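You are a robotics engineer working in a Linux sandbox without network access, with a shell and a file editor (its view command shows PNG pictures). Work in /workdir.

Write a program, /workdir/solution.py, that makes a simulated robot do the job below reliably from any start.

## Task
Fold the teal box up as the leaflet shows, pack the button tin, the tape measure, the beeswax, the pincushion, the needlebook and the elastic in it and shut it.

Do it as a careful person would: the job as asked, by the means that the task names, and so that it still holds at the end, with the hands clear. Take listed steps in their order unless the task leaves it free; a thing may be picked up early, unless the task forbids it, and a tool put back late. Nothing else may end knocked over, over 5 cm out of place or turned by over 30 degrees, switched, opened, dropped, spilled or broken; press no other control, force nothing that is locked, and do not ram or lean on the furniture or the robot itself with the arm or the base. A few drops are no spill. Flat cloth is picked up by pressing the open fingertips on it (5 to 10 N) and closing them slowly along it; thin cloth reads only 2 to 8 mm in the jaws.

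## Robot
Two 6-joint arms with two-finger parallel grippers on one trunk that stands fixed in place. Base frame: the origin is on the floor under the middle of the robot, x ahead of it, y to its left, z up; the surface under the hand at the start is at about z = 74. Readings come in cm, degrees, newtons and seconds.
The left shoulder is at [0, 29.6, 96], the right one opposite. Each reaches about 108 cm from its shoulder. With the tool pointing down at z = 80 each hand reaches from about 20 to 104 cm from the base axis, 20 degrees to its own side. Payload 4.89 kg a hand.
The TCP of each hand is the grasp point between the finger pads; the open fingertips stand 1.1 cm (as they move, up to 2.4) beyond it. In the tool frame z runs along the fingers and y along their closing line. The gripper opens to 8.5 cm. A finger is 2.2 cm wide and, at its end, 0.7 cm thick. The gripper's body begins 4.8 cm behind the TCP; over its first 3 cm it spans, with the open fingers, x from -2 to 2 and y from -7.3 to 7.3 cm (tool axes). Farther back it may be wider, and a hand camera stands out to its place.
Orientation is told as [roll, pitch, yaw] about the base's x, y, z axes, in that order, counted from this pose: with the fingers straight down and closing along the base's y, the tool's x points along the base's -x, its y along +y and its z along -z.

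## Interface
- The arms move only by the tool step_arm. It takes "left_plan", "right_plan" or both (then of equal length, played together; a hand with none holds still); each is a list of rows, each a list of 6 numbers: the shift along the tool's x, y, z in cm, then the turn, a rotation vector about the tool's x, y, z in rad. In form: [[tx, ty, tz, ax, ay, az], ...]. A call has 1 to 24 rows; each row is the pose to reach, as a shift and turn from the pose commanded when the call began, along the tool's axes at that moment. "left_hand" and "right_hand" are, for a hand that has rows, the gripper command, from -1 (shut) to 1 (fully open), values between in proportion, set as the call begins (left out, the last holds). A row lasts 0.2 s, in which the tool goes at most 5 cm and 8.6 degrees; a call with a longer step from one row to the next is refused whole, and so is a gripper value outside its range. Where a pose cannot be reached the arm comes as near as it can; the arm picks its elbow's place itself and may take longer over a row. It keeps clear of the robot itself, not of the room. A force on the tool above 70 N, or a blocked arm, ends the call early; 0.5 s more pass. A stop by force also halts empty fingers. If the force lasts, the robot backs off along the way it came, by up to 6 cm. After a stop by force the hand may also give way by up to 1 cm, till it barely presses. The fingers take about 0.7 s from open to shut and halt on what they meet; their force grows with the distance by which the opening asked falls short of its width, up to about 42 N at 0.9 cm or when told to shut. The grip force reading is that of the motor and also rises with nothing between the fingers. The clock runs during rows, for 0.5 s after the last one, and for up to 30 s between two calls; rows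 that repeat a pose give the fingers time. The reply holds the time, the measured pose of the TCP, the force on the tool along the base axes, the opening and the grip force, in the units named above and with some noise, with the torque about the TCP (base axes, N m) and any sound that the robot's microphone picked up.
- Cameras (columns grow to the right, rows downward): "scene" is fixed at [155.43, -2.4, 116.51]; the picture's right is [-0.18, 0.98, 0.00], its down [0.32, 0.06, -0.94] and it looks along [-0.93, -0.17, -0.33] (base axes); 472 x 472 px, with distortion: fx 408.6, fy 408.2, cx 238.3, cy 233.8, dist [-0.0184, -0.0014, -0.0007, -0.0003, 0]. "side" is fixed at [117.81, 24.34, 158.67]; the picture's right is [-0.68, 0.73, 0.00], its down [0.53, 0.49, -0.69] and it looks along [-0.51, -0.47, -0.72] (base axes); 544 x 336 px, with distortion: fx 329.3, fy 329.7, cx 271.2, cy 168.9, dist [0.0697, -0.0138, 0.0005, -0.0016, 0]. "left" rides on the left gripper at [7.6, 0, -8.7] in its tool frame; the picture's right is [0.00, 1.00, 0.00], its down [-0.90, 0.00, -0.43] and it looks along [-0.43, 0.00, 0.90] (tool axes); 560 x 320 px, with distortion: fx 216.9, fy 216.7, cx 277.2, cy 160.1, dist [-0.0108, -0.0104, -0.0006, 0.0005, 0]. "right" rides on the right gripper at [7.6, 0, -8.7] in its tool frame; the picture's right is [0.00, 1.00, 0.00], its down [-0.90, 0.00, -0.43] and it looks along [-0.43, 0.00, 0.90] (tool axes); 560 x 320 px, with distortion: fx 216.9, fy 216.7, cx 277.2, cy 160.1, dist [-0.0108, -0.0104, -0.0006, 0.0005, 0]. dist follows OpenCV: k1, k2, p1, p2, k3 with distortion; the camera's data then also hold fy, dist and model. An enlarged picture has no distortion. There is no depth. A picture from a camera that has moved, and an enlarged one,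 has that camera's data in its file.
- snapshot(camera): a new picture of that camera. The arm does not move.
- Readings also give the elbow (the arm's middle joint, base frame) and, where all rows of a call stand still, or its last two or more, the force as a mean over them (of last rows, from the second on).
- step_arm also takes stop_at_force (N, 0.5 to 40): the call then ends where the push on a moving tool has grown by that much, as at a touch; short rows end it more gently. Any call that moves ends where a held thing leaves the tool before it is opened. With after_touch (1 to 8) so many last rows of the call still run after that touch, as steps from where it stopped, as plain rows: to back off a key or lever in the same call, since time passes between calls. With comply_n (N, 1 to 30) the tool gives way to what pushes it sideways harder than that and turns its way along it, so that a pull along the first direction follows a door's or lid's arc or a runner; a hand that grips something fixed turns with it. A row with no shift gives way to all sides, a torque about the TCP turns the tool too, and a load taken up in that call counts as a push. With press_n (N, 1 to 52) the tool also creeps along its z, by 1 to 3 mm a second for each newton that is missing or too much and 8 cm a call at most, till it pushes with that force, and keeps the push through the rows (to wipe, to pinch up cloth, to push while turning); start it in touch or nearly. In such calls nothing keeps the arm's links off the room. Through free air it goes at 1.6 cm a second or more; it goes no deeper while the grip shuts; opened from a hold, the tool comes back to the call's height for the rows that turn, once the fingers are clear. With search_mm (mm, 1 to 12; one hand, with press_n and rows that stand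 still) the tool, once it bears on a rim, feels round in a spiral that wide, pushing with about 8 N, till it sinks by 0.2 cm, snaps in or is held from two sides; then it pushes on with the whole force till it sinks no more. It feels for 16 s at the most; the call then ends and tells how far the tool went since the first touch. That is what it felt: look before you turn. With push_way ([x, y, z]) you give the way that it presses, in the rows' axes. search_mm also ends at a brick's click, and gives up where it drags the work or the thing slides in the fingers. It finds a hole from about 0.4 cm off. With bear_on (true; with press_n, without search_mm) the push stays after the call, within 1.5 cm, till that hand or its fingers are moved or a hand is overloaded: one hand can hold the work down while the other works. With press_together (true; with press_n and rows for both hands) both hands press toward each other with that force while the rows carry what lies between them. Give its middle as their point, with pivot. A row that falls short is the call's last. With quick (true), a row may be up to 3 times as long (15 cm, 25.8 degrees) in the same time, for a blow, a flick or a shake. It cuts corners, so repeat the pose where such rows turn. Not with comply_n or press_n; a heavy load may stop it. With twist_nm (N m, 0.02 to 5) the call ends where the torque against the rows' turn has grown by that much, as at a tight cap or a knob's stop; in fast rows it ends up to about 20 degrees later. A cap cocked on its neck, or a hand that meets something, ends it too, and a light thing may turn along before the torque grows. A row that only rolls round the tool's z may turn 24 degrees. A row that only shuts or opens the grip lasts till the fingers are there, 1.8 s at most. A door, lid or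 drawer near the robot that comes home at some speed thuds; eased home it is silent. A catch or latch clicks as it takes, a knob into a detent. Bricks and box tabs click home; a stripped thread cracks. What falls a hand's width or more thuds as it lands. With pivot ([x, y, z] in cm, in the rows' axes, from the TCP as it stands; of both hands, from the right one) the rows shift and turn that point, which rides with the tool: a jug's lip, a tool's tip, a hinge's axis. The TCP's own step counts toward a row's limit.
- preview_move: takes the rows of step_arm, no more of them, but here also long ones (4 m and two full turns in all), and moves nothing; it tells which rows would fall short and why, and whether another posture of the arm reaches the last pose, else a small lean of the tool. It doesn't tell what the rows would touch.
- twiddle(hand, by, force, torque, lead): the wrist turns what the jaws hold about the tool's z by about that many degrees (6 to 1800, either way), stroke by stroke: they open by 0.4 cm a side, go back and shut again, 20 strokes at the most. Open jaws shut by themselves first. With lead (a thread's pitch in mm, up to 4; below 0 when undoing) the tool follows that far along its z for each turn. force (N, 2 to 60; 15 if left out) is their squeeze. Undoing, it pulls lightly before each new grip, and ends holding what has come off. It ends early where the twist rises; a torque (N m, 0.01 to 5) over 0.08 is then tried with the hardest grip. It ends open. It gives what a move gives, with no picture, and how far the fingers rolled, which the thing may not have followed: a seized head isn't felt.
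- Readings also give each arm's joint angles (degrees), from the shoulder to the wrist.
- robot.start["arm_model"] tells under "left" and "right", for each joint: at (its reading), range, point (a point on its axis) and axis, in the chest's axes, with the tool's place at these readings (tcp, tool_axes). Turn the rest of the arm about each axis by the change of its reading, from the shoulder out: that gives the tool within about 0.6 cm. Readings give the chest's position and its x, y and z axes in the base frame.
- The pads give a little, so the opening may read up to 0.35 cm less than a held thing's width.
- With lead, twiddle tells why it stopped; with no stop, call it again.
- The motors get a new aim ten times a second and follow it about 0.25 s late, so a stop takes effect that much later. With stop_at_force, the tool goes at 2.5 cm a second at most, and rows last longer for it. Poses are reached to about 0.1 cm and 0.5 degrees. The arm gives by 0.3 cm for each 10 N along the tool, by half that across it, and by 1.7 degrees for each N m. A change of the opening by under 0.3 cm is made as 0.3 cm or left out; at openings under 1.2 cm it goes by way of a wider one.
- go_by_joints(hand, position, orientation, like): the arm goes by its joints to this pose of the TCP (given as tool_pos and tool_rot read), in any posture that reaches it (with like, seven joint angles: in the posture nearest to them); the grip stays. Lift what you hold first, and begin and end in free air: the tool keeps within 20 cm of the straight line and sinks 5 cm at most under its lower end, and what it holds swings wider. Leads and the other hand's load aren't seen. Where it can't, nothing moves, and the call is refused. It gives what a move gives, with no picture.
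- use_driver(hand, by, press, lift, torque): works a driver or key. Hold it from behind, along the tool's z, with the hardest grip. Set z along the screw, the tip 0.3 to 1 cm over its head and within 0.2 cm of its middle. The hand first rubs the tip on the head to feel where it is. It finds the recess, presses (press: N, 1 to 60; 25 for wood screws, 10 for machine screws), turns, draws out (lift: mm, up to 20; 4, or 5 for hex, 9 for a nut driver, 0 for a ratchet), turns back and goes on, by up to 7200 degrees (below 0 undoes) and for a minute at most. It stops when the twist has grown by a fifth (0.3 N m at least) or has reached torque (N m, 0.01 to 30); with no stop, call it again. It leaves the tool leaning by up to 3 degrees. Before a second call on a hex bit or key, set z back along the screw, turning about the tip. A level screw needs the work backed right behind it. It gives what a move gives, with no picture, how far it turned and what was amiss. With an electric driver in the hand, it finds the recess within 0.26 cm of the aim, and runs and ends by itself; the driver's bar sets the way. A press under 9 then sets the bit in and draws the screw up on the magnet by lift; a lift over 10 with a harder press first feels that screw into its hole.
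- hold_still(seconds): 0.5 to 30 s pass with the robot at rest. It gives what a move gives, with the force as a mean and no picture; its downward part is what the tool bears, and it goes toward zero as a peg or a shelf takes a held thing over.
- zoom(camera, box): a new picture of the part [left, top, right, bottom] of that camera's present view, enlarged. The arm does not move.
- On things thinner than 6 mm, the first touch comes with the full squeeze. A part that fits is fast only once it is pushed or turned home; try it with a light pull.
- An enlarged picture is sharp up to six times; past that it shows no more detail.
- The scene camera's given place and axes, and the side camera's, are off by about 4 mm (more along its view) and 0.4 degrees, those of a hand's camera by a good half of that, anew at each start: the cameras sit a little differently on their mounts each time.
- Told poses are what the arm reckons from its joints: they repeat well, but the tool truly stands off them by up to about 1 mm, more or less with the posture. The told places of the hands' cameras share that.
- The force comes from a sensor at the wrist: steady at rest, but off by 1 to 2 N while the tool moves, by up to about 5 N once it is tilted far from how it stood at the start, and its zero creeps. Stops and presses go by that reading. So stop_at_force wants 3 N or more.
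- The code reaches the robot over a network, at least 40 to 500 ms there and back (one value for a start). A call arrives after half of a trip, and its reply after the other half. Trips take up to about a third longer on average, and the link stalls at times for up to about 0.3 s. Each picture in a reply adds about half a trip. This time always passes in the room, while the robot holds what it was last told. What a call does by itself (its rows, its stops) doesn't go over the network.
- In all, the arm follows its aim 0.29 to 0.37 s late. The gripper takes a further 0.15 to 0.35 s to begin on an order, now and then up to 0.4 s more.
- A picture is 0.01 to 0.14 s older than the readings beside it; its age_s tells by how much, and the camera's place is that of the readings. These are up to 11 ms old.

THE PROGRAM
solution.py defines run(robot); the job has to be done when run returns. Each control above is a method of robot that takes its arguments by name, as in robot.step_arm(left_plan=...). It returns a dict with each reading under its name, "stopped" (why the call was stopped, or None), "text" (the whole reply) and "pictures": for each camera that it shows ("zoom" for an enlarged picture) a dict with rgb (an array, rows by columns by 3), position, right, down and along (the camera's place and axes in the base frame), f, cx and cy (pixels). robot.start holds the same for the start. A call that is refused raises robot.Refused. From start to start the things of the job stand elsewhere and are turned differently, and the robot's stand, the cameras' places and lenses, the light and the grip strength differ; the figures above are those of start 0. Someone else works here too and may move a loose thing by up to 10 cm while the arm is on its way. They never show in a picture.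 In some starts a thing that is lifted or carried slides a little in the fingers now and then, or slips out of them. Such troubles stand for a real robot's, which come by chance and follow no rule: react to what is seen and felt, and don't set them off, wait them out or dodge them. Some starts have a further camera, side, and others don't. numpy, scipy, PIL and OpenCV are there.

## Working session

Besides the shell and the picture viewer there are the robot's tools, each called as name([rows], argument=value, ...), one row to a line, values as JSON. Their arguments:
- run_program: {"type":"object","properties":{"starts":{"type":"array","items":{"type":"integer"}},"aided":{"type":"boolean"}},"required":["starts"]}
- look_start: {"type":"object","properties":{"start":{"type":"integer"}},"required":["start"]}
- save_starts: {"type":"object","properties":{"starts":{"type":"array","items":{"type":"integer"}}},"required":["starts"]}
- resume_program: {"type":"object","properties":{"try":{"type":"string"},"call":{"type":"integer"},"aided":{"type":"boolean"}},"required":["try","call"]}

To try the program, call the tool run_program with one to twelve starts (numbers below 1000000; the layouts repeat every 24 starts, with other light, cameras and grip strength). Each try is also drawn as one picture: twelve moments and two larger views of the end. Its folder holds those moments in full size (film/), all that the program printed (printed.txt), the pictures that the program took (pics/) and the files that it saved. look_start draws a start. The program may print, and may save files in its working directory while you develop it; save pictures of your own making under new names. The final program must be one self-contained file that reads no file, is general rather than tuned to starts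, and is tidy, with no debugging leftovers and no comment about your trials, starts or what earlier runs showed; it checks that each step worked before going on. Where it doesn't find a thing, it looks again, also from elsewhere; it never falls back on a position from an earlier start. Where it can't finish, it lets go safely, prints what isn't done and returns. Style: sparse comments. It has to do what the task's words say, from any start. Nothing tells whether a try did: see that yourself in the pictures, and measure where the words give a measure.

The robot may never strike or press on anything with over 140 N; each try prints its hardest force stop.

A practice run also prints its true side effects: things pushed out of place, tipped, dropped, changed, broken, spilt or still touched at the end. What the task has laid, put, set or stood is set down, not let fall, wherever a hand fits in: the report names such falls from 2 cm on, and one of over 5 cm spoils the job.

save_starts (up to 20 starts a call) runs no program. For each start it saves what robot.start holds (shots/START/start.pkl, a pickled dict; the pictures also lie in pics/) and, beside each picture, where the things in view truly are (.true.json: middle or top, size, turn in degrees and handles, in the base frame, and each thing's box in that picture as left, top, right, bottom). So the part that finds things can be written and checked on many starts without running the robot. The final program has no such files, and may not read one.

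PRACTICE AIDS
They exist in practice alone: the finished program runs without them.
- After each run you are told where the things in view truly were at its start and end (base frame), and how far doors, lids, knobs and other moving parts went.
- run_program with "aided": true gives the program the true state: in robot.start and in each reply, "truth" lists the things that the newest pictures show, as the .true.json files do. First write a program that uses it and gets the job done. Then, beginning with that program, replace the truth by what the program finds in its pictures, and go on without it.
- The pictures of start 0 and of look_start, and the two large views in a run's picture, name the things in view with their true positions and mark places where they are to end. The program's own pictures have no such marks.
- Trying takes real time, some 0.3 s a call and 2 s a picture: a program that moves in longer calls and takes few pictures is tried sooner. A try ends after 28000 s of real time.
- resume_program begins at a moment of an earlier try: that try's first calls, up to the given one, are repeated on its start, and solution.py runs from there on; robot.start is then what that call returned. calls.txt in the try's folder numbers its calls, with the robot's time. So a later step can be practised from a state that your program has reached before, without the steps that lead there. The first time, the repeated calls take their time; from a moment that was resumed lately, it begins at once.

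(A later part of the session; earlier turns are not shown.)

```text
truly, at the start (base frame, cm): teal box middle [59.3, -15.7, 74.3], turned 97.0 degrees; button tin middle [102.0, -31.0, 75.9], turned 180.0 degrees; teal box inside top [59.1, -15.7, 74.4], turned 97.0 degrees; tape measure middle [93.0, -22.0, 75.8], turned 180.0 degrees; beeswax middle [102.0, -13.0, 75.8], turned 180.0 degrees; pincushion middle [93.0, -31.0, 75.9], turned 180.0 degrees; needlebook middle [102.0, -22.1, 75.8], turned -176.0 degrees; elastic middle [93.0, -13.0, 75.8], turned 177.0 degrees; helicopter leaflet middle [48.0, -48.9, 87.3], turned 0.0 degrees; teal box right side middle [57.9, -3.5, 74.3], turned to 0.0 degrees (shut 90.0, open 0.0); lower rotor middle [62.5, -62.3, 74.7], turned 0.0 degrees; teal box right back ear middle [46.7, -4.8, 74.3], turned to 0.0 degrees (shut 90.0, open 0.0); teal box right front ear middle [69.1, -2.2, 74.3], turned to -0.0 degrees (shut 90.0, open 0.0); box leaflet middle [92.0, -47.3, 87.3], turned 179.0 degrees; helicopter frame middle [56.5, -68.5, 75.8], turned 0.0 degrees; teal box left side middle [60.7, -27.9, 74.3], turned to 0.0 degrees (shut 90.0, open 0.0)
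truly, at the end (base frame, cm): teal box middle [60.4, -9.3, 74.3], turned 91.0 degrees; button tin middle [63.7, -14.4, 75.4], turned 179.0 degrees; teal box inside top [60.2, -9.3, 74.4], turned 91.0 degrees; tape measure middle [60.5, -9.6, 75.3], turned -140.0 degrees; beeswax middle [61.4, -3.5, 75.3], turned -130.0 degrees; pincushion middle [65.1, -7.3, 75.4], turned -126.0 degrees; needlebook middle [56.4, -14.5, 75.3], turned 44.0 degrees; elastic middle [55.9, -5.6, 75.3], turned -173.0 degrees; teal box left back ear middle [52.2, -16.2, 76.9], turned to 89.5 degrees (shut 90.0, open 0.0); teal box lid middle [59.7, -9.3, 79.4], turned to 93.6 degrees (shut 90.0, open 0.0); teal box left lid wing middle [60.2, -18.5, 77.3], turned to 90.4 degrees (shut 90.0, open 0.0); teal box back wall middle [51.6, -9.5, 76.9], turned to 87.7 degrees (shut 90.0, open 0.0); teal box left side middle [60.6, -18.9, 76.9], turned to 90.1 degrees (shut 90.0, open 0.0); teal box right back ear middle [51.9, -2.7, 76.9], turned to 89.5 degrees (shut 90.0, open 0.0); teal box wall top middle [68.7, -9.1, 79.6], turned to 92.0 degrees (shut 90.0, open 0.0); teal box left front ear middle [68.9, -15.8, 76.9], turned to 89.6 degrees (shut 90.0, open 0.0)
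truly, parts that move: teal box right side turns from 90 (shut) to 0 (open) degrees: 0 at the start, -1.8 to 152.7 on the way, 89.4 at the end; teal box right back ear turns from 90 (shut) to 0 (open) degrees: 0 at the start, -50.9 to 169.2 on the way, 89.5 at the end; teal box right front ear turns from 90 (shut) to 0 (open) degrees: -0 at the start, -51 to 166.3 on the way, 89.6 at the end; teal box left side turns from 90 (shut) to 0 (open) degrees: 0 at the start, 0 to 156 on the way, 90.1 at the end; teal box right lid wing turns from 90 (shut) to 0 (open) degrees: 0 at the start, -1.7 to 166 on the way, 95.1 at the end; teal box back wall turns from 90 (shut) to 0 (open) degrees: -0 at the start, -0.1 to 90.5 on the way, 87.7 at the end; teal box lid turns from 90 (shut) to 0 (open) degrees: 0 at the start, -0.7 to 93.6 on the way, 93.6 at the end; teal box front wall turns from 90 (shut) to 0 (open) degrees: -0 at the start, -0 to 90.3 on the way, 89.5 at the end
pack the tape measure: it is not where it was
The box is folded, packed and shut.

start 2403: the program ran to its end; ended at 862 s after 349 calls; force stops 0; side effects: none; picture: runs/058_start2403/film.png
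truly, at the start (base frame, cm): teal box middle [58.4, -15.7, 74.3], turned 116.0 degrees; button tin middle [102.0, -31.0, 75.9], turned 180.0 degrees; teal box inside top [58.2, -15.7, 74.4], turned 116.0 degrees; tape measure middle [93.0, -22.0, 75.8], turned 180.0 degrees; beeswax middle [102.0, -13.0, 75.8], turned 180.0 degrees; pincushion middle [93.0, -31.0, 75.9], turned 180.0 degrees; needlebook middle [102.0, -22.1, 75.8], turned -176.0 degrees; elastic middle [93.0, -13.0, 75.8], turned 177.0 degrees; helicopter leaflet middle [48.0, -48.9, 87.3], turned 0.0 degrees; teal box right front ear middle [63.0, 0.3, 74.3], turned to -0.0 degrees (shut 90.0, open 0.0); teal box right side middle [52.9, -4.6, 74.3], turned to 0.0 degrees (shut 90.0, open 0.0); teal box left back ear middle [53.7, -31.7, 74.3], turned to 0.0 degrees (shut 90.0, open 0.0); teal box left lid wing middle [43.2, -35.7, 74.4], turned to 0.1 degrees (shut 90.0, open 0.0); teal box left side middle [63.8, -26.7, 74.3], turned to -0.0 degrees (shut 90.0, open 0.0); teal box back wall middle [48.2, -20.7, 74.3], turned to 0.3 degrees (shut 90.0, open 0.0); teal box right back ear middle [42.9, -9.6, 74.3], turned to 0.0 degrees (shut 90.0, open 0.0)
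truly, at the end (base frame, cm): teal box middle [60.3, -9.3, 74.3], turned 91.0 degrees; button tin middle [63.9, -14.4, 75.4], turned -175.0 degrees; teal box inside top [60.2, -9.3, 74.4], turned 91.0 degrees; tape measure middle [60.4, -9.5, 75.3], turned 175.0 degrees; beeswax middle [61.4, -3.5, 75.3], turned -130.0 degrees; pincushion middle [65.0, -7.3, 75.4], turned -129.0 degrees; needlebook middle [56.6, -14.2, 75.3], turned 42.0 degrees; elastic middle [55.8, -5.7, 75.3], turned -176.0 degrees; teal box left back ear middle [52.1, -16.2, 76.9], turned to 89.5 degrees (shut 90.0, open 0.0); teal box lid middle [59.6, -9.3, 79.5], turned to 93.1 degrees (shut 90.0, open 0.0); teal box left lid wing middle [60.1, -18.5, 77.4], turned to 90.2 degrees (shut 90.0, open 0.0); teal box back wall middle [51.6, -9.5, 76.9], turned to 87.7 degrees (shut 90.0, open 0.0); teal box left side middle [60.5, -18.9, 76.9], turned to 90.6 degrees (shut 90.0, open 0.0); teal box right back ear middle [51.9, -2.7, 76.9], turned to 89.5 degrees (shut 90.0, open 0.0); teal box wall top middle [68.7, -9.1, 79.6], turned to 92.7 degrees (shut 90.0, open 0.0); teal box left front ear middle [68.8, -15.8, 76.9], turned to 89.6 degrees (shut 90.0, open 0.0)
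truly, parts that move: teal box right front ear turns from 90 (shut) to 0 (open) degrees: -0 at the start, -54.9 to 166.5 on the way, 89.6 at the end; teal box right side turns from 90 (shut) to 0 (open) degrees: 0 at the start, -2.6 to 153.8 on the way, 89.5 at the end; teal box left back ear turns from 90 (shut) to 0 (open) degrees: 0 at the start, -57 to 168.5 on the way, 89.5 at the end; teal box left lid wing turns from 90 (shut) to 0 (open) degrees: 0.1 at the start, 0.1 to 166.8 on the way, 90.2 at the end; teal box left side turns from 90 (shut) to 0 (open) degrees: -0 at the start, -0 to 154.5 on the way, 90.6 at the end; teal box back wall turns from 90 (shut) to 0 (open) degrees: 0.3 at the start, -0.1 to 90.5 on the way, 87.7 at the end; teal box right back ear turns from 90 (shut) to 0 (open) degrees: 0 at the start, -54.9 to 167.6 on the way, 89.5 at the end; teal box front wall turns from 90 (shut) to 0 (open) degrees: -0.1 at the start, -0.1 to 90.6 on the way, 89.5 at the end
pack the button tin: it is not where it was
The box is folded, packed and shut.

start 2407: the program ran to its end; ended at 835 s after 350 calls; force stops 0; side effects: none; picture: runs/058_start2407/film.png
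truly, at the start (base frame, cm): teal box middle [62.5, -12.2, 74.3], turned 126.0 degrees; button tin middle [102.0, -31.0, 75.9], turned -180.0 degrees; teal box inside top [62.4, -12.3, 74.4], turned 126.0 degrees; tape measure middle [93.0, -22.0, 75.8], turned -180.0 degrees; beeswax middle [102.0, -13.0, 75.8], turned -180.0 degrees; pincushion middle [93.0, -31.0, 75.9], turned -180.0 degrees; needlebook middle [102.0, -22.0, 75.8], turned -176.0 degrees; elastic middle [93.0, -13.0, 75.8], turned 177.0 degrees; helicopter leaflet middle [48.0, -48.9, 87.3], turned 0.0 degrees; teal box left lid wing middle [50.9, -34.5, 74.4], turned to 0.0 degrees (shut 90.0, open 0.0); teal box right front ear middle [64.4, 4.4, 74.3], turned to 0.0 degrees (shut 90.0, open 0.0); teal box right side middle [55.3, -2.2, 74.3], turned to 0.0 degrees (shut 90.0, open 0.0); teal box left back ear middle [60.6, -28.8, 74.3], turned to 0.0 degrees (shut 90.0, open 0.0); lower rotor middle [62.5, -62.3, 74.7], turned 0.0 degrees; teal box lid middle [44.6, -25.2, 74.4], turned to 0.2 degrees (shut 90.0, open 0.0); teal box lid flap middle [36.2, -31.3, 74.5], turned to -0.0 degrees (shut 90.0, open 0.0)
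truly, at the end (base frame, cm): teal box middle [60.1, -9.1, 74.3], turned 90.0 degrees; button tin middle [63.1, -14.2, 75.4], turned 178.0 degrees; teal box inside top [59.9, -9.1, 74.4], turned 90.0 degrees; tape measure middle [59.8, -9.5, 75.3], turned 174.0 degrees; beeswax middle [61.1, -3.4, 75.3], turned -131.0 degrees; pincushion middle [64.6, -7.1, 75.4], turned -128.0 degrees; needlebook middle [56.2, -13.8, 75.3], turned 40.0 degrees; elastic middle [55.6, -5.2, 75.3], turned -179.0 degrees; teal box left back ear middle [51.8, -15.9, 76.9], turned to 89.5 degrees (shut 90.0, open 0.0); teal box lid middle [59.4, -9.1, 79.5], turned to 93.0 degrees (shut 90.0, open 0.0); teal box left lid wing middle [59.7, -18.3, 77.4], turned to 90.1 degrees (shut 90.0, open 0.0); teal box back wall middle [51.3, -9.2, 76.9], turned to 87.7 degrees (shut 90.0, open 0.0); teal box left side middle [60.1, -18.8, 76.9], turned to 90.5 degrees (shut 90.0, open 0.0); teal box right back ear middle [51.7, -2.4, 77.0], turned to 89.5 degrees (shut 90.0, open 0.0); teal box wall top middle [68.4, -9.1, 79.6], turned to 90.9 degrees (shut 90.0, open 0.0); teal box left front ear middle [68.4, -15.8, 76.9], turned to 89.6 degrees (shut 90.0, open 0.0)
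truly, parts that move: teal box left lid wing turns from 90 (shut) to 0 (open) degrees: 0 at the start, 0 to 170.7 on the way, 90.1 at the end; teal box right front ear turns from 90 (shut) to 0 (open) degrees: 0 at the start, -47.7 to 169.4 on the way, 89.6 at the end; teal box right side turns from 90 (shut) to 0 (open) degrees: 0 at the start, -2.8 to 151.8 on the way, 89.3 at the end; teal box left back ear turns from 90 (shut) to 0 (open) degrees: 0 at the start, -71.7 to 167.6 on the way, 89.5 at the end; teal box lid turns from 90 (shut) to 0 (open) degrees: 0.2 at the start, -1.8 to 93 on the way, 93 at the end; teal box lid flap turns from 90 (shut) to 0 (open) degrees: -0 at the start, -0 to 104.3 on the way, 86.7 at the end; teal box right back ear turns from 90 (shut) to 0 (open) degrees: 0 at the start, -47.7 to 168.3 on the way, 89.5 at the end; teal box front wall turns from 90 (shut) to 0 (open) degrees: -0 at the start, -0 to 90.2 on the way, 89.5 at the end
The box is folded, packed and shut.

start 2410: the program ran to its end; ended at 780 s after 343 calls; force stops 0; side effects: none; picture: runs/058_start2410/film.png
truly, at the start (base frame, cm): teal box middle [63.1, -15.2, 74.3], turned 66.0 degrees; button tin middle [102.0, -31.0, 75.9], turned 180.0 degrees; teal box inside top [63.0, -15.1, 74.4], turned 66.0 degrees; tape measure middle [93.0, -22.0, 75.8], turned 180.0 degrees; beeswax middle [102.0, -13.0, 75.8], turned 180.0 degrees; pincushion middle [93.0, -31.0, 75.9], turned 180.0 degrees; needlebook middle [102.0, -22.1, 75.8], turned -176.0 degrees; elastic middle [93.0, -13.0, 75.8], turned 177.0 degrees; teal box right lid wing middle [47.1, 4.1, 74.3], turned to 0.0 degrees (shut 90.0, open 0.0); teal box right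 back ear middle [57.8, 0.6, 74.3], turned to 0.0 degrees (shut 90.0, open 0.0); helicopter leaflet middle [48.0, -48.9, 87.3], turned 0.0 degrees; teal box left back ear middle [47.9, -21.9, 74.3], turned to 0.0 degrees (shut 90.0, open 0.0); teal box left side middle [58.2, -26.5, 74.3], turned to 0.0 degrees (shut 90.0, open 0.0); teal box right side middle [68.1, -3.9, 74.3], turned to 0.0 degrees (shut 90.0, open 0.0); teal box lid middle [42.9, -6.3, 74.3], turned to -0.0 degrees (shut 90.0, open 0.0); teal box left lid wing middle [38.0, -16.5, 74.3], turned to 0.0 degrees (shut 90.0, open 0.0)
truly, at the end (base frame, cm): teal box middle [60.1, -9.5, 74.3], turned 91.0 degrees; button tin middle [63.6, -14.6, 75.4], turned 180.0 degrees; teal box inside top [60.0, -9.5, 74.4], turned 91.0 degrees; tape measure middle [60.0, -9.9, 75.3], turned 178.0 degrees; beeswax middle [61.0, -3.6, 75.3], turned -130.0 degrees; pincushion middle [64.6, -7.8, 75.4], turned -123.0 degrees; needlebook middle [56.0, -14.7, 75.3], turned 42.0 degrees; elastic middle [55.7, -6.0, 75.3], turned -176.0 degrees; teal box left back ear middle [51.9, -16.3, 76.9], turned to 89.5 degrees (shut 90.0, open 0.0); teal box lid middle [59.4, -9.5, 79.3], turned to 93.9 degrees (shut 90.0, open 0.0); teal box left lid wing middle [59.9, -18.7, 77.3], turned to 90.2 degrees (shut 90.0, open 0.0); teal box back wall middle [51.4, -9.6, 76.9], turned to 87.7 degrees (shut 90.0, open 0.0); teal box left side middle [60.3, -19.1, 76.9], turned to 91.1 degrees (shut 90.0, open 0.0); teal box right back ear middle [51.7, -2.9, 76.9], turned to 89.5 degrees (shut 90.0, open 0.0); teal box wall top middle [68.5, -9.4, 79.5], turned to 94.7 degrees (shut 90.0, open 0.0); teal box left front ear middle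 [68.6, -16.0, 76.9], turned to 89.6 degrees (shut 90.0, open 0.0)
truly, parts that move: teal box right lid wing turns from 90 (shut) to 0 (open) degrees: 0 at the start, -1.5 to 165.9 on the way, 94.4 at the end; teal box right back ear turns from 90 (shut) to 0 (open) degrees: 0 at the start, -48.3 to 167.6 on the way, 89.5 at the end; teal box left back ear turns from 90 (shut) to 0 (open) degrees: 0 at the start, -61 to 167.5 on the way, 89.5 at the end; teal box left side turns from 90 (shut) to 0 (open) degrees: 0 at the start, 0 to 155.7 on the way, 91.1 at the end; teal box right side turns from 90 (shut) to 0 (open) degrees: 0 at the start, -1.7 to 152 on the way, 90.3 at the end; teal box lid turns from 90 (shut) to 0 (open) degrees: -0 at the start, -1.8 to 93.9 on the way, 93.9 at the end; teal box left lid wing turns from 90 (shut) to 0 (open) degrees: 0 at the start, 0 to 171.4 on the way, 90.2 at the end; teal box back wall turns from 90 (shut) to 0 (open) degrees: -0 at the start, -0.1 to 90.5 on the way, 87.7 at the end
pack the needlebook: it is not where it was
pack the needlebook: it is not where it was
The box is folded, packed and shut.

start 2413: the program ran to its end; ended at 892 s after 362 calls; force stops 0; side effects: none; picture: runs/058_start2413/film.png
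truly, at the start (base frame, cm): teal box middle [62.0, -23.0, 74.3], turned 97.0 degrees; button tin middle [102.0, -31.0, 75.9], turned -180.0 degrees; teal box inside top [61.8, -23.0, 74.5], turned 97.0 degrees; tape measure middle [93.0, -22.0, 75.8], turned -180.0 degrees; beeswax middle [102.0, -13.0, 75.8], turned -180.0 degrees; pincushion middle [93.0, -31.0, 75.9], turned -180.0 degrees; needlebook middle [102.0, -22.0, 75.8], turned -176.0 degrees; elastic middle [93.0, -13.0, 75.8], turned 177.0 degrees; helicopter leaflet middle [48.0, -48.9, 87.3], turned 0.0 degrees; teal box left back ear middle [52.4, -36.7, 74.4], turned to -0.2 degrees (shut 90.0, open 0.0); teal box left lid wing middle [41.2, -37.1, 74.4], turned to 0.2 degrees (shut 90.0, open 0.0); teal box left side middle [63.6, -35.2, 74.4], turned to -0.0 degrees (shut 90.0, open 0.0); lower rotor middle [62.5, -62.3, 74.7], turned 0.0 degrees; teal box back wall middle [50.8, -24.5, 74.4], turned to 0.1 degrees (shut 90.0, open 0.0); teal box lid middle [40.0, -25.9, 74.4], turned to 0.0 degrees (shut 90.0, open 0.0); helicopter frame middle [56.5, -68.5, 75.8], turned 0.0 degrees
truly, at the end (base frame, cm): teal box middle [60.1, -9.3, 74.3], turned 91.0 degrees; button tin middle [63.4, -14.8, 75.4], turned -178.0 degrees; teal box inside top [60.0, -9.3, 74.4], turned 91.0 degrees; tape measure middle [60.1, -9.7, 75.3], turned 174.0 degrees; beeswax middle [61.1, -3.5, 75.3], turned -132.0 degrees; pincushion middle [64.6, -7.5, 75.4], turned -130.0 degrees; needlebook middle [55.9, -14.3, 75.3], turned 43.0 degrees; elastic middle [55.7, -5.6, 75.3], turned -177.0 degrees; teal box left back ear middle [51.9, -16.1, 76.9], turned to 89.5 degrees (shut 90.0, open 0.0); teal box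 lid middle [59.4, -9.4, 79.5], turned to 92.9 degrees (shut 90.0, open 0.0); teal box left lid wing middle [59.8, -18.5, 77.4], turned to 89.9 degrees (shut 90.0, open 0.0); teal box back wall middle [51.4, -9.4, 76.9], turned to 87.6 degrees (shut 90.0, open 0.0); teal box left side middle [60.2, -19.0, 76.9], turned to 90.6 degrees (shut 90.0, open 0.0); teal box right back ear middle [51.7, -2.7, 77.0], turned to 89.5 degrees (shut 90.0, open 0.0); teal box wall top middle [68.5, -9.3, 79.6], turned to 90.4 degrees (shut 90.0, open 0.0); teal box left front ear middle [68.5, -16.0, 76.9], turned to 89.6 degrees (shut 90.0, open 0.0)
truly, parts that move: teal box left back ear turns from 90 (shut) to 0 (open) degrees: -0.2 at the start, -68.3 to 167.9 on the way, 89.5 at the end; teal box left lid wing turns from 90 (shut) to 0 (open) degrees: 0.2 at the start, 0.2 to 170.2 on the way, 89.9 at the end; teal box left side turns from 90 (shut) to 0 (open) degrees: -0 at the start, -0 to 157.8 on the way, 90.6 at the end; teal box back wall turns from 90 (shut) to 0 (open) degrees: 0.1 at the start, -0.1 to 90.5 on the way, 87.6 at the end; teal box lid turns from 90 (shut) to 0 (open) degrees: 0 at the start, -1.8 to 92.9 on the way, 92.9 at the end; teal box right side turns from 90 (shut) to 0 (open) degrees: 0.1 at the start, -1.3 to 152 on the way, 89.2 at the end; teal box right back ear turns from 90 (shut) to 0 (open) degrees: -0 at the start, -48.5 to 166.4 on the way, 89.5 at the end; teal box front wall turns from 90 (shut) to 0 (open) degrees: -0 at the start, -0 to 90.6 on the way, 89.5 at the end
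pack the beeswax: it is not where it was
The box is folded, packed and shut.

start 2414: the program ran to its end; ended at 807 s after 343 calls; force stops 0; side effects: none; picture: runs/058_start2414/film.png
truly, at the start (base frame, cm): teal box middle [64.0, -13.4, 74.3], turned 78.0 degrees; button tin middle [102.0, -31.0, 75.9], turned -180.0 degrees; teal box inside top [63.9, -13.4, 74.4], turned 78.0 degrees; tape measure middle [93.0, -22.0, 75.8], turned -180.0 degrees; beeswax middle [102.0, -13.0, 75.8], turned -180.0 degrees; pincushion middle [93.0, -31.0, 75.9], turned -180.0 degrees; needlebook middle [102.0, -22.0, 75.8], turned -176.0 degrees; elastic middle [93.0, -13.0, 75.8], turned 177.0 degrees; teal box right back ear middle [55.5, 0.9, 74.3], turned to 0.0 degrees (shut 90.0, open 0.0); helicopter leaflet middle [48.0, -48.9, 87.3], turned 0.0 degrees; teal box right lid wing middle [44.4, 2.2, 74.3], turned to 0.0 degrees (shut 90.0, open 0.0); teal box right side middle [66.6, -1.4, 74.3], turned to 0.0 degrees (shut 90.0, open 0.0); teal box back wall middle [53.0, -11.1, 74.3], turned to -0.0 degrees (shut 90.0, open 0.0); teal box lid middle [42.4, -8.9, 74.3], turned to -0.0 degrees (shut 90.0, open 0.0); teal box right front ear middle [77.6, -3.7, 74.3], turned to -0.0 degrees (shut 90.0, open 0.0); teal box left side middle [61.5, -25.5, 74.3], turned to 0.0 degrees (shut 90.0, open 0.0)
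truly, at the end (base frame, cm): teal box middle [59.9, -9.5, 74.3], turned 90.0 degrees; button tin middle [63.1, -15.0, 75.4], turned 178.0 degrees; teal box inside top [59.8, -9.5, 74.4], turned 90.0 degrees; tape measure middle [59.8, -10.0, 75.3], turned 173.0 degrees; beeswax middle [61.0, -3.5, 75.3], turned -132.0 degrees; pincushion middle [64.3, -7.8, 75.4], turned -120.0 degrees; needlebook middle [55.5, -14.5, 75.3], turned 40.0 degrees; elastic middle [55.7, -5.7, 75.3], turned -178.0 degrees; teal box left back ear middle [51.6, -16.2, 76.9], turned to 89.6 degrees (shut 90.0, open 0.0); teal box lid middle [59.2, -9.5, 79.4], turned to 93.3 degrees (shut 90.0, open 0.0); teal box left lid wing middle [59.5, -18.7, 77.4], turned to 90.4 degrees (shut 90.0, open 0.0); teal box back wall middle [51.2, -9.5, 76.9], turned to 87.7 degrees (shut 90.0, open 0.0); teal box left side middle [59.9, -19.2, 76.9], turned to 89.4 degrees (shut 90.0, open 0.0); teal box right back ear middle [51.6, -2.7, 76.9], turned to 89.5 degrees (shut 90.0, open 0.0); teal box wall top middle [68.3, -9.5, 79.6], turned to 88.6 degrees (shut 90.0, open 0.0); teal box left front ear middle [68.2, -16.3, 76.9], turned to 89.6 degrees (shut 90.0, open 0.0)
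truly, parts that move: teal box right back ear turns from 90 (shut) to 0 (open) degrees: 0 at the start, -43.6 to 167.5 on the way, 89.5 at the end; teal box right lid wing turns from 90 (shut) to 0 (open) degrees: 0 at the start, -3.1 to 168.6 on the way, 96.2 at the end; teal box right side turns from 90 (shut) to 0 (open) degrees: 0 at the start, -0.7 to 150.8 on the way, 89.1 at the end; teal box back wall turns from 90 (shut) to 0 (open) degrees: -0 at the start, -0.1 to 90.5 on the way, 87.7 at the end; teal box lid turns from 90 (shut) to 0 (open) degrees: -0 at the start, -1.9 to 93.3 on the way, 93.3 at the end; teal box right front ear turns from 90 (shut) to 0 (open) degrees: -0 at the start, -43.6 to 166 on the way, 89.6 at the end; teal box left side turns from 90 (shut) to 0 (open) degrees: 0 at the start, 0 to 155.2 on the way, 89.4 at the end; teal box lid flap turns from 90 (shut) to 0 (open) degrees: 0 at the start, 0 to 108.1 on the way, 86.5 at the end
The box is folded, packed and shut.

start 2421: the program ran to its end; ended at 868 s after 376 calls; force stops 0; side effects: none; picture: runs/058_start2421/film.png
truly, at the start (base frame, cm): teal box middle [64.3, -21.3, 74.3], turned 108.0 degrees; button tin middle [102.0, -31.0, 75.9], turned -180.0 degrees; teal box inside top [64.1, -21.3, 74.5], turned 108.0 degrees; tape measure middle [93.0, -22.0, 75.8], turned -180.0 degrees; beeswax middle [102.0, -13.0, 75.8], turned -180.0 degrees; pincushion middle [93.0, -31.0, 75.9], turned -180.0 degrees; needlebook middle [102.0, -22.0, 75.8], turned -176.0 degrees; elastic middle [93.0, -13.0, 75.8], turned 177.0 degrees; helicopter leaflet middle [48.0, -48.9, 87.3], turned 0.0 degrees; teal box left back ear middle [57.5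, -36.5, 74.4], turned to 0.0 degrees (shut 90.0, open 0.0); teal box left lid wing middle [46.5, -39.1, 74.4], turned to 0.0 degrees (shut 90.0, open 0.0); teal box left side middle [68.2, -33.0, 74.4], turned to -0.0 degrees (shut 90.0, open 0.0); teal box back wall middle [53.6, -24.9, 74.4], turned to 0.0 degrees (shut 90.0, open 0.0); teal box lid middle [43.3, -28.3, 74.4], turned to 0.0 degrees (shut 90.0, open 0.0); teal box right side middle [60.4, -9.6, 74.3], turned to 0.1 degrees (shut 90.0, open 0.0); lower rotor middle [62.5, -62.3, 74.7], turned 0.0 degrees
truly, at the end (base frame, cm): teal box middle [60.4, -9.3, 74.3], turned 91.0 degrees; button tin middle [63.6, -14.5, 75.4], turned -177.0 degrees; teal box inside top [60.2, -9.3, 74.4], turned 91.0 degrees; tape measure middle [60.2, -9.6, 75.3], turned 175.0 degrees; beeswax middle [61.4, -3.4, 75.3], turned -125.0 degrees; pincushion middle [65.0, -7.4, 75.4], turned -127.0 degrees; needlebook middle [56.4, -14.3, 75.3], turned 43.0 degrees; elastic middle [56.0, -5.5, 75.3], turned -176.0 degrees; teal box left back ear middle [52.1, -16.2, 76.9], turned to 89.5 degrees (shut 90.0, open 0.0); teal box lid middle [59.7, -9.4, 79.4], turned to 93.2 degrees (shut 90.0, open 0.0); teal box left lid wing middle [60.1, -18.5, 77.4], turned to 90.1 degrees (shut 90.0, open 0.0); teal box back wall middle [51.6, -9.5, 76.9], turned to 87.7 degrees (shut 90.0, open 0.0); teal box left side middle [60.5, -19.0, 76.9], turned to 90.1 degrees (shut 90.0, open 0.0); teal box right back ear middle [51.9, -2.7, 77.0], turned to 89.5 degrees (shut 90.0, open 0.0); teal box wall top middle [68.7, -9.2, 79.6], turned to 91.4 degrees (shut 90.0, open 0.0); teal box left front ear middle [68.8, -15.9, 76.9], turned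 to 89.6 degrees (shut 90.0, open 0.0)
truly, parts that move: teal box left back ear turns from 90 (shut) to 0 (open) degrees: 0 at the start, -71.1 to 165.9 on the way, 89.5 at the end; teal box left lid wing turns from 90 (shut) to 0 (open) degrees: 0 at the start, 0 to 167.7 on the way, 90.1 at the end; teal box left side turns from 90 (shut) to 0 (open) degrees: -0 at the start, -0 to 158.7 on the way, 90.1 at the end; teal box back wall turns from 90 (shut) to 0 (open) degrees: 0 at the start, -0.1 to 90.5 on the way, 87.7 at the end; teal box lid turns from 90 (shut) to 0 (open) degrees: 0 at the start, -0.7 to 93.2 on the way, 93.2 at the end; teal box right side turns from 90 (shut) to 0 (open) degrees: 0.1 at the start, -1 to 151.8 on the way, 89.3 at the end; teal box right front ear turns from 90 (shut) to 0 (open) degrees: 0.1 at the start, -47.7 to 167.9 on the way, 89.6 at the end; teal box right back ear turns from 90 (shut) to 0 (open) degrees: 0 at the start, -47.7 to 167.1 on the way, 89.5 at the end
pack the beeswax: it is not where it was
The box is folded, packed and shut.

start 2422: the program ran to its end; ended at 763 s after 344 calls; force stops 0; side effects: none; picture: runs/058_start2422/film.png
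truly, at the start (base frame, cm): teal box middle [60.1, -22.3, 74.3], turned 67.0 degrees; button tin middle [102.0, -36.0, 75.9], turned -180.0 degrees; teal box inside top [59.9, -22.3, 74.4], turned 67.0 degrees; tape measure middle [93.0, -27.0, 75.8], turned -180.0 degrees; beeswax middle [102.0, -18.0, 75.8], turned -180.0 degrees; pincushion middle [93.0, -36.0, 75.9], turned -180.0 degrees; needlebook middle [102.0, -27.0, 75.8], turned -176.0 degrees; elastic middle [93.0, -18.0, 75.8], turned 177.0 degrees; helicopter leaflet middle [48.0, -53.9, 87.3], turned 0.0 degrees; teal box left side middle [55.3, -33.7, 74.3], turned to 0.0 degrees (shut 90.0, open 0.0); teal box right back ear middle [54.4, -6.7, 74.3], turned to 0.0 degrees (shut 90.0, open 0.0); teal box right lid wing middle [43.7, -3.3, 74.3], turned to 0.0 degrees (shut 90.0, open 0.0); teal box left front ear middle [65.7, -38.0, 74.3], turned to -0.0 degrees (shut 90.0, open 0.0); teal box left back ear middle [44.9, -29.3, 74.3], turned to 0.0 degrees (shut 90.0, open 0.0); teal box right side middle [64.8, -11.0, 74.3], turned to 0.0 degrees (shut 90.0, open 0.0); lower rotor middle [62.5, -67.3, 74.7], turned 0.0 degrees
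truly, at the end (base frame, cm): teal box middle [59.9, -14.5, 74.3], turned 90.0 degrees; button tin middle [63.5, -20.0, 75.4], turned 168.0 degrees; teal box inside top [59.7, -14.5, 74.4], turned 90.0 degrees; tape measure middle [59.7, -14.9, 75.3], turned 173.0 degrees; beeswax middle [60.8, -8.7, 75.3], turned -128.0 degrees; pincushion middle [64.4, -12.8, 75.4], turned -127.0 degrees; needlebook middle [55.6, -19.7, 75.3], turned 41.0 degrees; elastic middle [55.5, -10.8, 75.3], turned -177.0 degrees; teal box left back ear middle [51.6, -21.3, 76.9], turned to 89.5 degrees (shut 90.0, open 0.0); teal box lid middle [59.2, -14.5, 79.4], turned to 93.5 degrees (shut 90.0, open 0.0); teal box left lid wing middle [59.5, -23.7, 77.3], turned to 90.1 degrees (shut 90.0, open 0.0); teal box back wall middle [51.1, -14.6, 76.9], turned to 87.7 degrees (shut 90.0, open 0.0); teal box left side middle [59.9, -24.2, 76.9], turned to 89.5 degrees (shut 90.0, open 0.0); teal box right back ear middle [51.5, -7.8, 76.9], turned to 89.5 degrees (shut 90.0, open 0.0); teal box wall top middle [68.2, -14.5, 79.6], turned to 90.6 degrees (shut 90.0, open 0.0); teal box left front ear middle [68.2, -21.2, 76.9], turned to 89.6 degrees (shut 90.0, open 0.0)
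truly, parts that move: teal box left side turns from 90 (shut) to 0 (open) degrees: 0 at the start, 0 to 155.4 on the way, 89.5 at the end; teal box right back ear turns from 90 (shut) to 0 (open) degrees: 0 at the start, -49.1 to 167 on the way, 89.5 at the end; teal box right lid wing turns from 90 (shut) to 0 (open) degrees: 0 at the start, -2.1 to 165.5 on the way, 94.2 at the end; teal box left front ear turns from 90 (shut) to 0 (open) degrees: -0 at the start, -60.2 to 168.2 on the way, 89.6 at the end; teal box left back ear turns from 90 (shut) to 0 (open) degrees: 0 at the start, -60.2 to 167.9 on the way, 89.5 at the end; teal box right side turns from 90 (shut) to 0 (open) degrees: 0 at the start, -0.4 to 152.2 on the way, 89.2 at the end; teal box back wall turns from 90 (shut) to 0 (open) degrees: -0 at the start, -0.1 to 90.5 on the way, 87.7 at the end; teal box lid turns from 90 (shut) to 0 (open) degrees: 0 at the start, -0.6 to 93.5 on the way, 93.5 at the end
The box is folded, packed and shut.

start 2423: the program ran to its end; ended at 920 s after 384 calls; force stops 0; side effects: none; picture: runs/058_start2423/film.png
truly, at the start (base frame, cm): teal box middle [56.5, -18.2, 74.3], turned 79.0 degrees; button tin middle [102.0, -31.0, 75.9], turned 180.0 degrees; teal box inside top [56.4, -18.1, 74.4], turned 79.0 degrees; tape measure middle [93.0, -22.0, 75.8], turned 180.0 degrees; beeswax middle [102.0, -13.0, 75.8], turned 180.0 degrees; pincushion middle [93.0, -31.0, 75.9], turned 180.0 degrees; needlebook middle [102.0, -22.1, 75.8], turned -176.0 degrees; elastic middle [93.0, -13.0, 75.8], turned 177.0 degrees; helicopter leaflet middle [48.0, -48.9, 87.3], turned 0.0 degrees; teal box right side middle [59.0,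 -6.1, 74.3], turned to 0.0 degrees (shut 90.0, open 0.0); teal box right back ear middle [47.9, -3.9, 74.3], turned to 0.0 degrees (shut 90.0, open 0.0); teal box right front ear middle [70.0, -8.3, 74.3], turned to -0.0 degrees (shut 90.0, open 0.0); teal box left front ear middle [65.2, -32.5, 74.3], turned to -0.0 degrees (shut 90.0, open 0.0); teal box left side middle [54.1, -30.3, 74.3], turned to 0.0 degrees (shut 90.0, open 0.0); teal box right lid wing middle [36.7, -2.7, 74.3], turned to 0.0 degrees (shut 90.0, open 0.0); teal box back wall middle [45.4, -15.9, 74.3], turned to -0.0 degrees (shut 90.0, open 0.0)
truly, at the end (base frame, cm): teal box middle [59.9, -9.4, 74.3], turned 91.0 degrees; button tin middle [63.6, -14.7, 75.4], turned -177.0 degrees; teal box inside top [59.8, -9.4, 74.4], turned 91.0 degrees; tape measure middle [59.9, -9.8, 75.3], turned 174.0 degrees; beeswax middle [61.0, -3.4, 75.3], turned -130.0 degrees; pincushion middle [64.6, -7.5, 75.4], turned -126.0 degrees; needlebook middle [56.0, -14.4, 75.3], turned 44.0 degrees; elastic middle [55.6, -5.7, 75.3], turned -177.0 degrees; teal box left back ear middle [51.7, -16.3, 76.9], turned to 89.5 degrees (shut 90.0, open 0.0); teal box lid middle [59.2, -9.4, 79.5], turned to 93.1 degrees (shut 90.0, open 0.0); teal box left lid wing middle [59.7, -18.6, 77.4], turned to 89.8 degrees (shut 90.0, open 0.0); teal box back wall middle [51.2, -9.6, 76.9], turned to 87.7 degrees (shut 90.0, open 0.0); teal box left side middle [60.1, -19.0, 76.9], turned to 90.6 degrees (shut 90.0, open 0.0); teal box right back ear middle [51.5, -2.9, 76.9], turned to 89.5 degrees (shut 90.0, open 0.0); teal box wall top middle [68.3, -9.3, 79.6], turned to 93.0 degrees (shut 90.0, open 0.0); teal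 box left front ear middle [68.4, -16.0, 76.9], turned to 89.6 degrees (shut 90.0, open 0.0)
truly, parts that move: teal box right side turns from 90 (shut) to 0 (open) degrees: 0 at the start, -2.9 to 151.8 on the way, 90.5 at the end; teal box right back ear turns from 90 (shut) to 0 (open) degrees: 0 at the start, -47.5 to 167.4 on the way, 89.5 at the end; teal box right front ear turns from 90 (shut) to 0 (open) degrees: -0 at the start, -47.5 to 165.8 on the way, 89.6 at the end; teal box left front ear turns from 90 (shut) to 0 (open) degrees: -0 at the start, -74.6 to 167.5 on the way, 89.6 at the end; teal box left side turns from 90 (shut) to 0 (open) degrees: 0 at the start, 0 to 159.7 on the way, 90.6 at the end; teal box right lid wing turns from 90 (shut) to 0 (open) degrees: 0 at the start, -2.9 to 165.9 on the way, 94.8 at the end; teal box back wall turns from 90 (shut) to 0 (open) degrees: -0 at the start, -0.1 to 90.5 on the way, 87.7 at the end; teal box lid turns from 90 (shut) to 0 (open) degrees: 0 at the start, -2.8 to 93.1 on the way, 93.1 at the end
pack the elastic: it is not where it was
The box is folded, packed and shut.
```

```bash
cd /workdir && cp solution.py dev/solution_058.py && cmp solution.py runs/058_start2400/solution.py && echo same; python3 - <<'P'
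import sys,glob,cv2,numpy as np
sys.path.insert(0,'dev')
I=[]
for d in sorted(glob.glob('runs/058_*')):
    f=sorted(glob.glob(d+'/pics/*.png'))[-1]; im=cv2.imread(f); im=im[:, 70:490].copy(); cv2.putText(im,d[-4:],(4,20),0,.7,(0,0,255),2); I.append(im)
cv2.imwrite('dev/a.png',np.vstack([np.hstack(I[i:i+4]) for i in (0,4,8)]))
P
```

```text
same
```

View /workdir/dev/a.png

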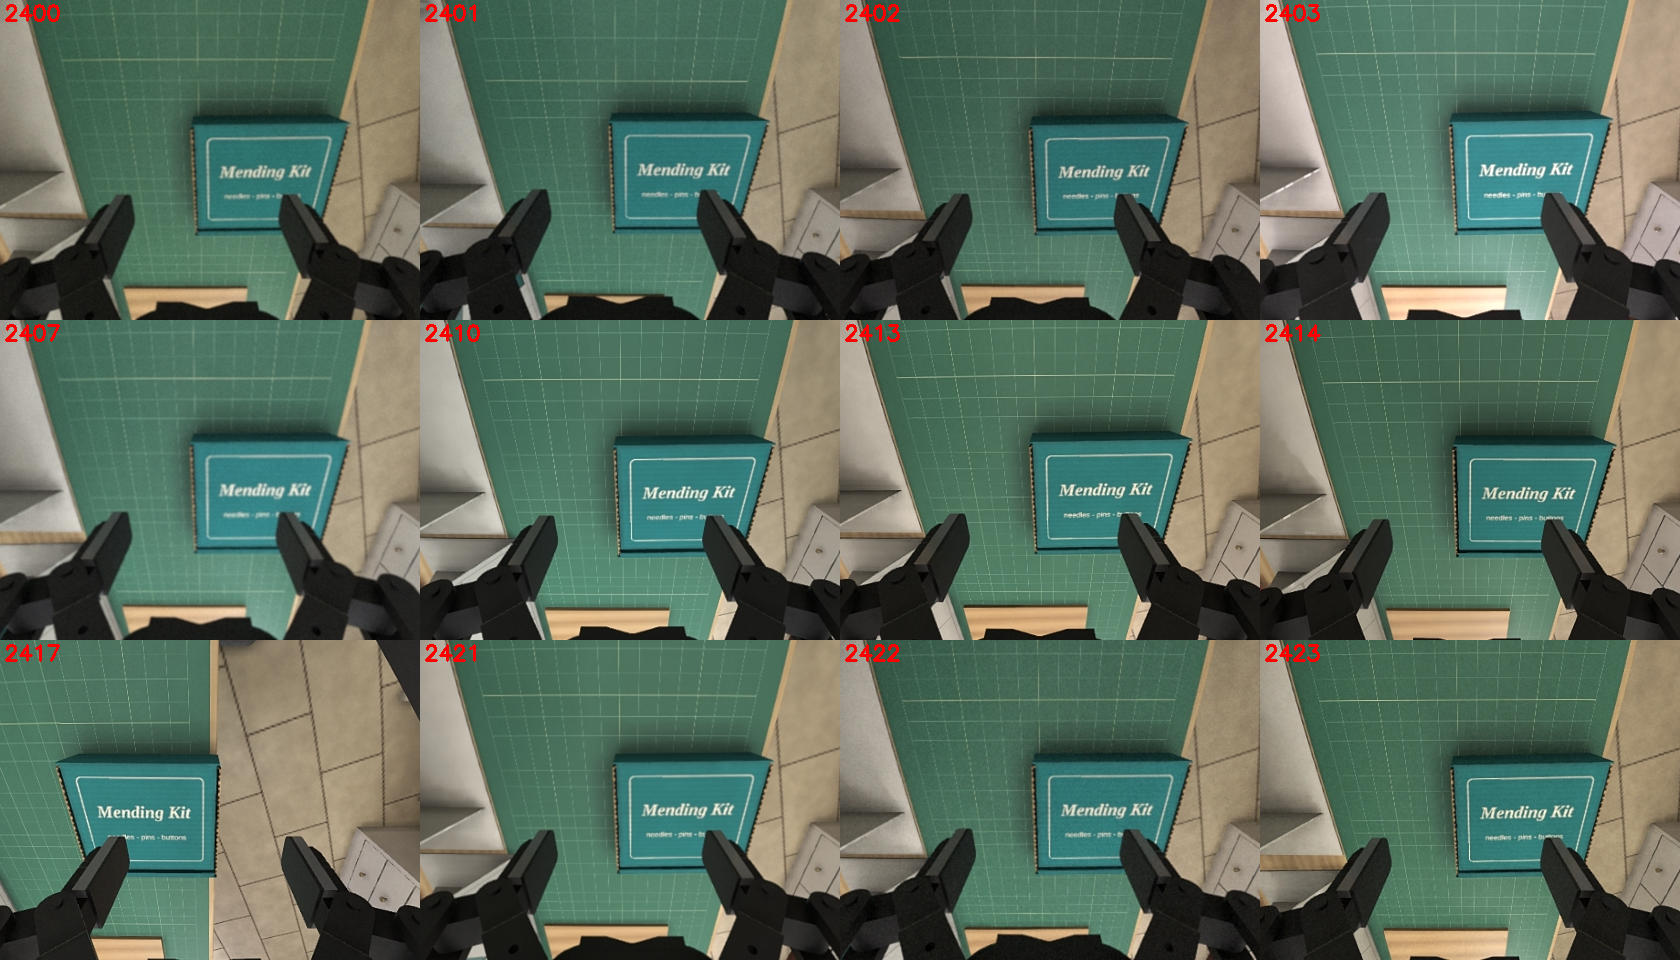

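```bash
cd /workdir && cmp solution.py dev/solution_058.py && echo same && wc -l solution.py && python3 -m py_compile solution.py && echo compiled && grep -nE "open\(|np\.load|imread|imwrite|truth|pickle" solution.py
```

```text
same
1483 solution.py
compiled
```

```bash
cd /workdir && ls && ls -d */ && ls start0/pics
```

```text
__pycache__
dev
fin.sh
fk.sh
mk.sh
pics
runs
shots
solution.py
start0
sum.sh
vw.sh
__pycache__/
dev/
pics/
runs/
shots/
start0/
000_left.json
000_left.png
000_right.json
000_right.png
000_scene.json
000_scene.png
000_side.json
000_side.png
```

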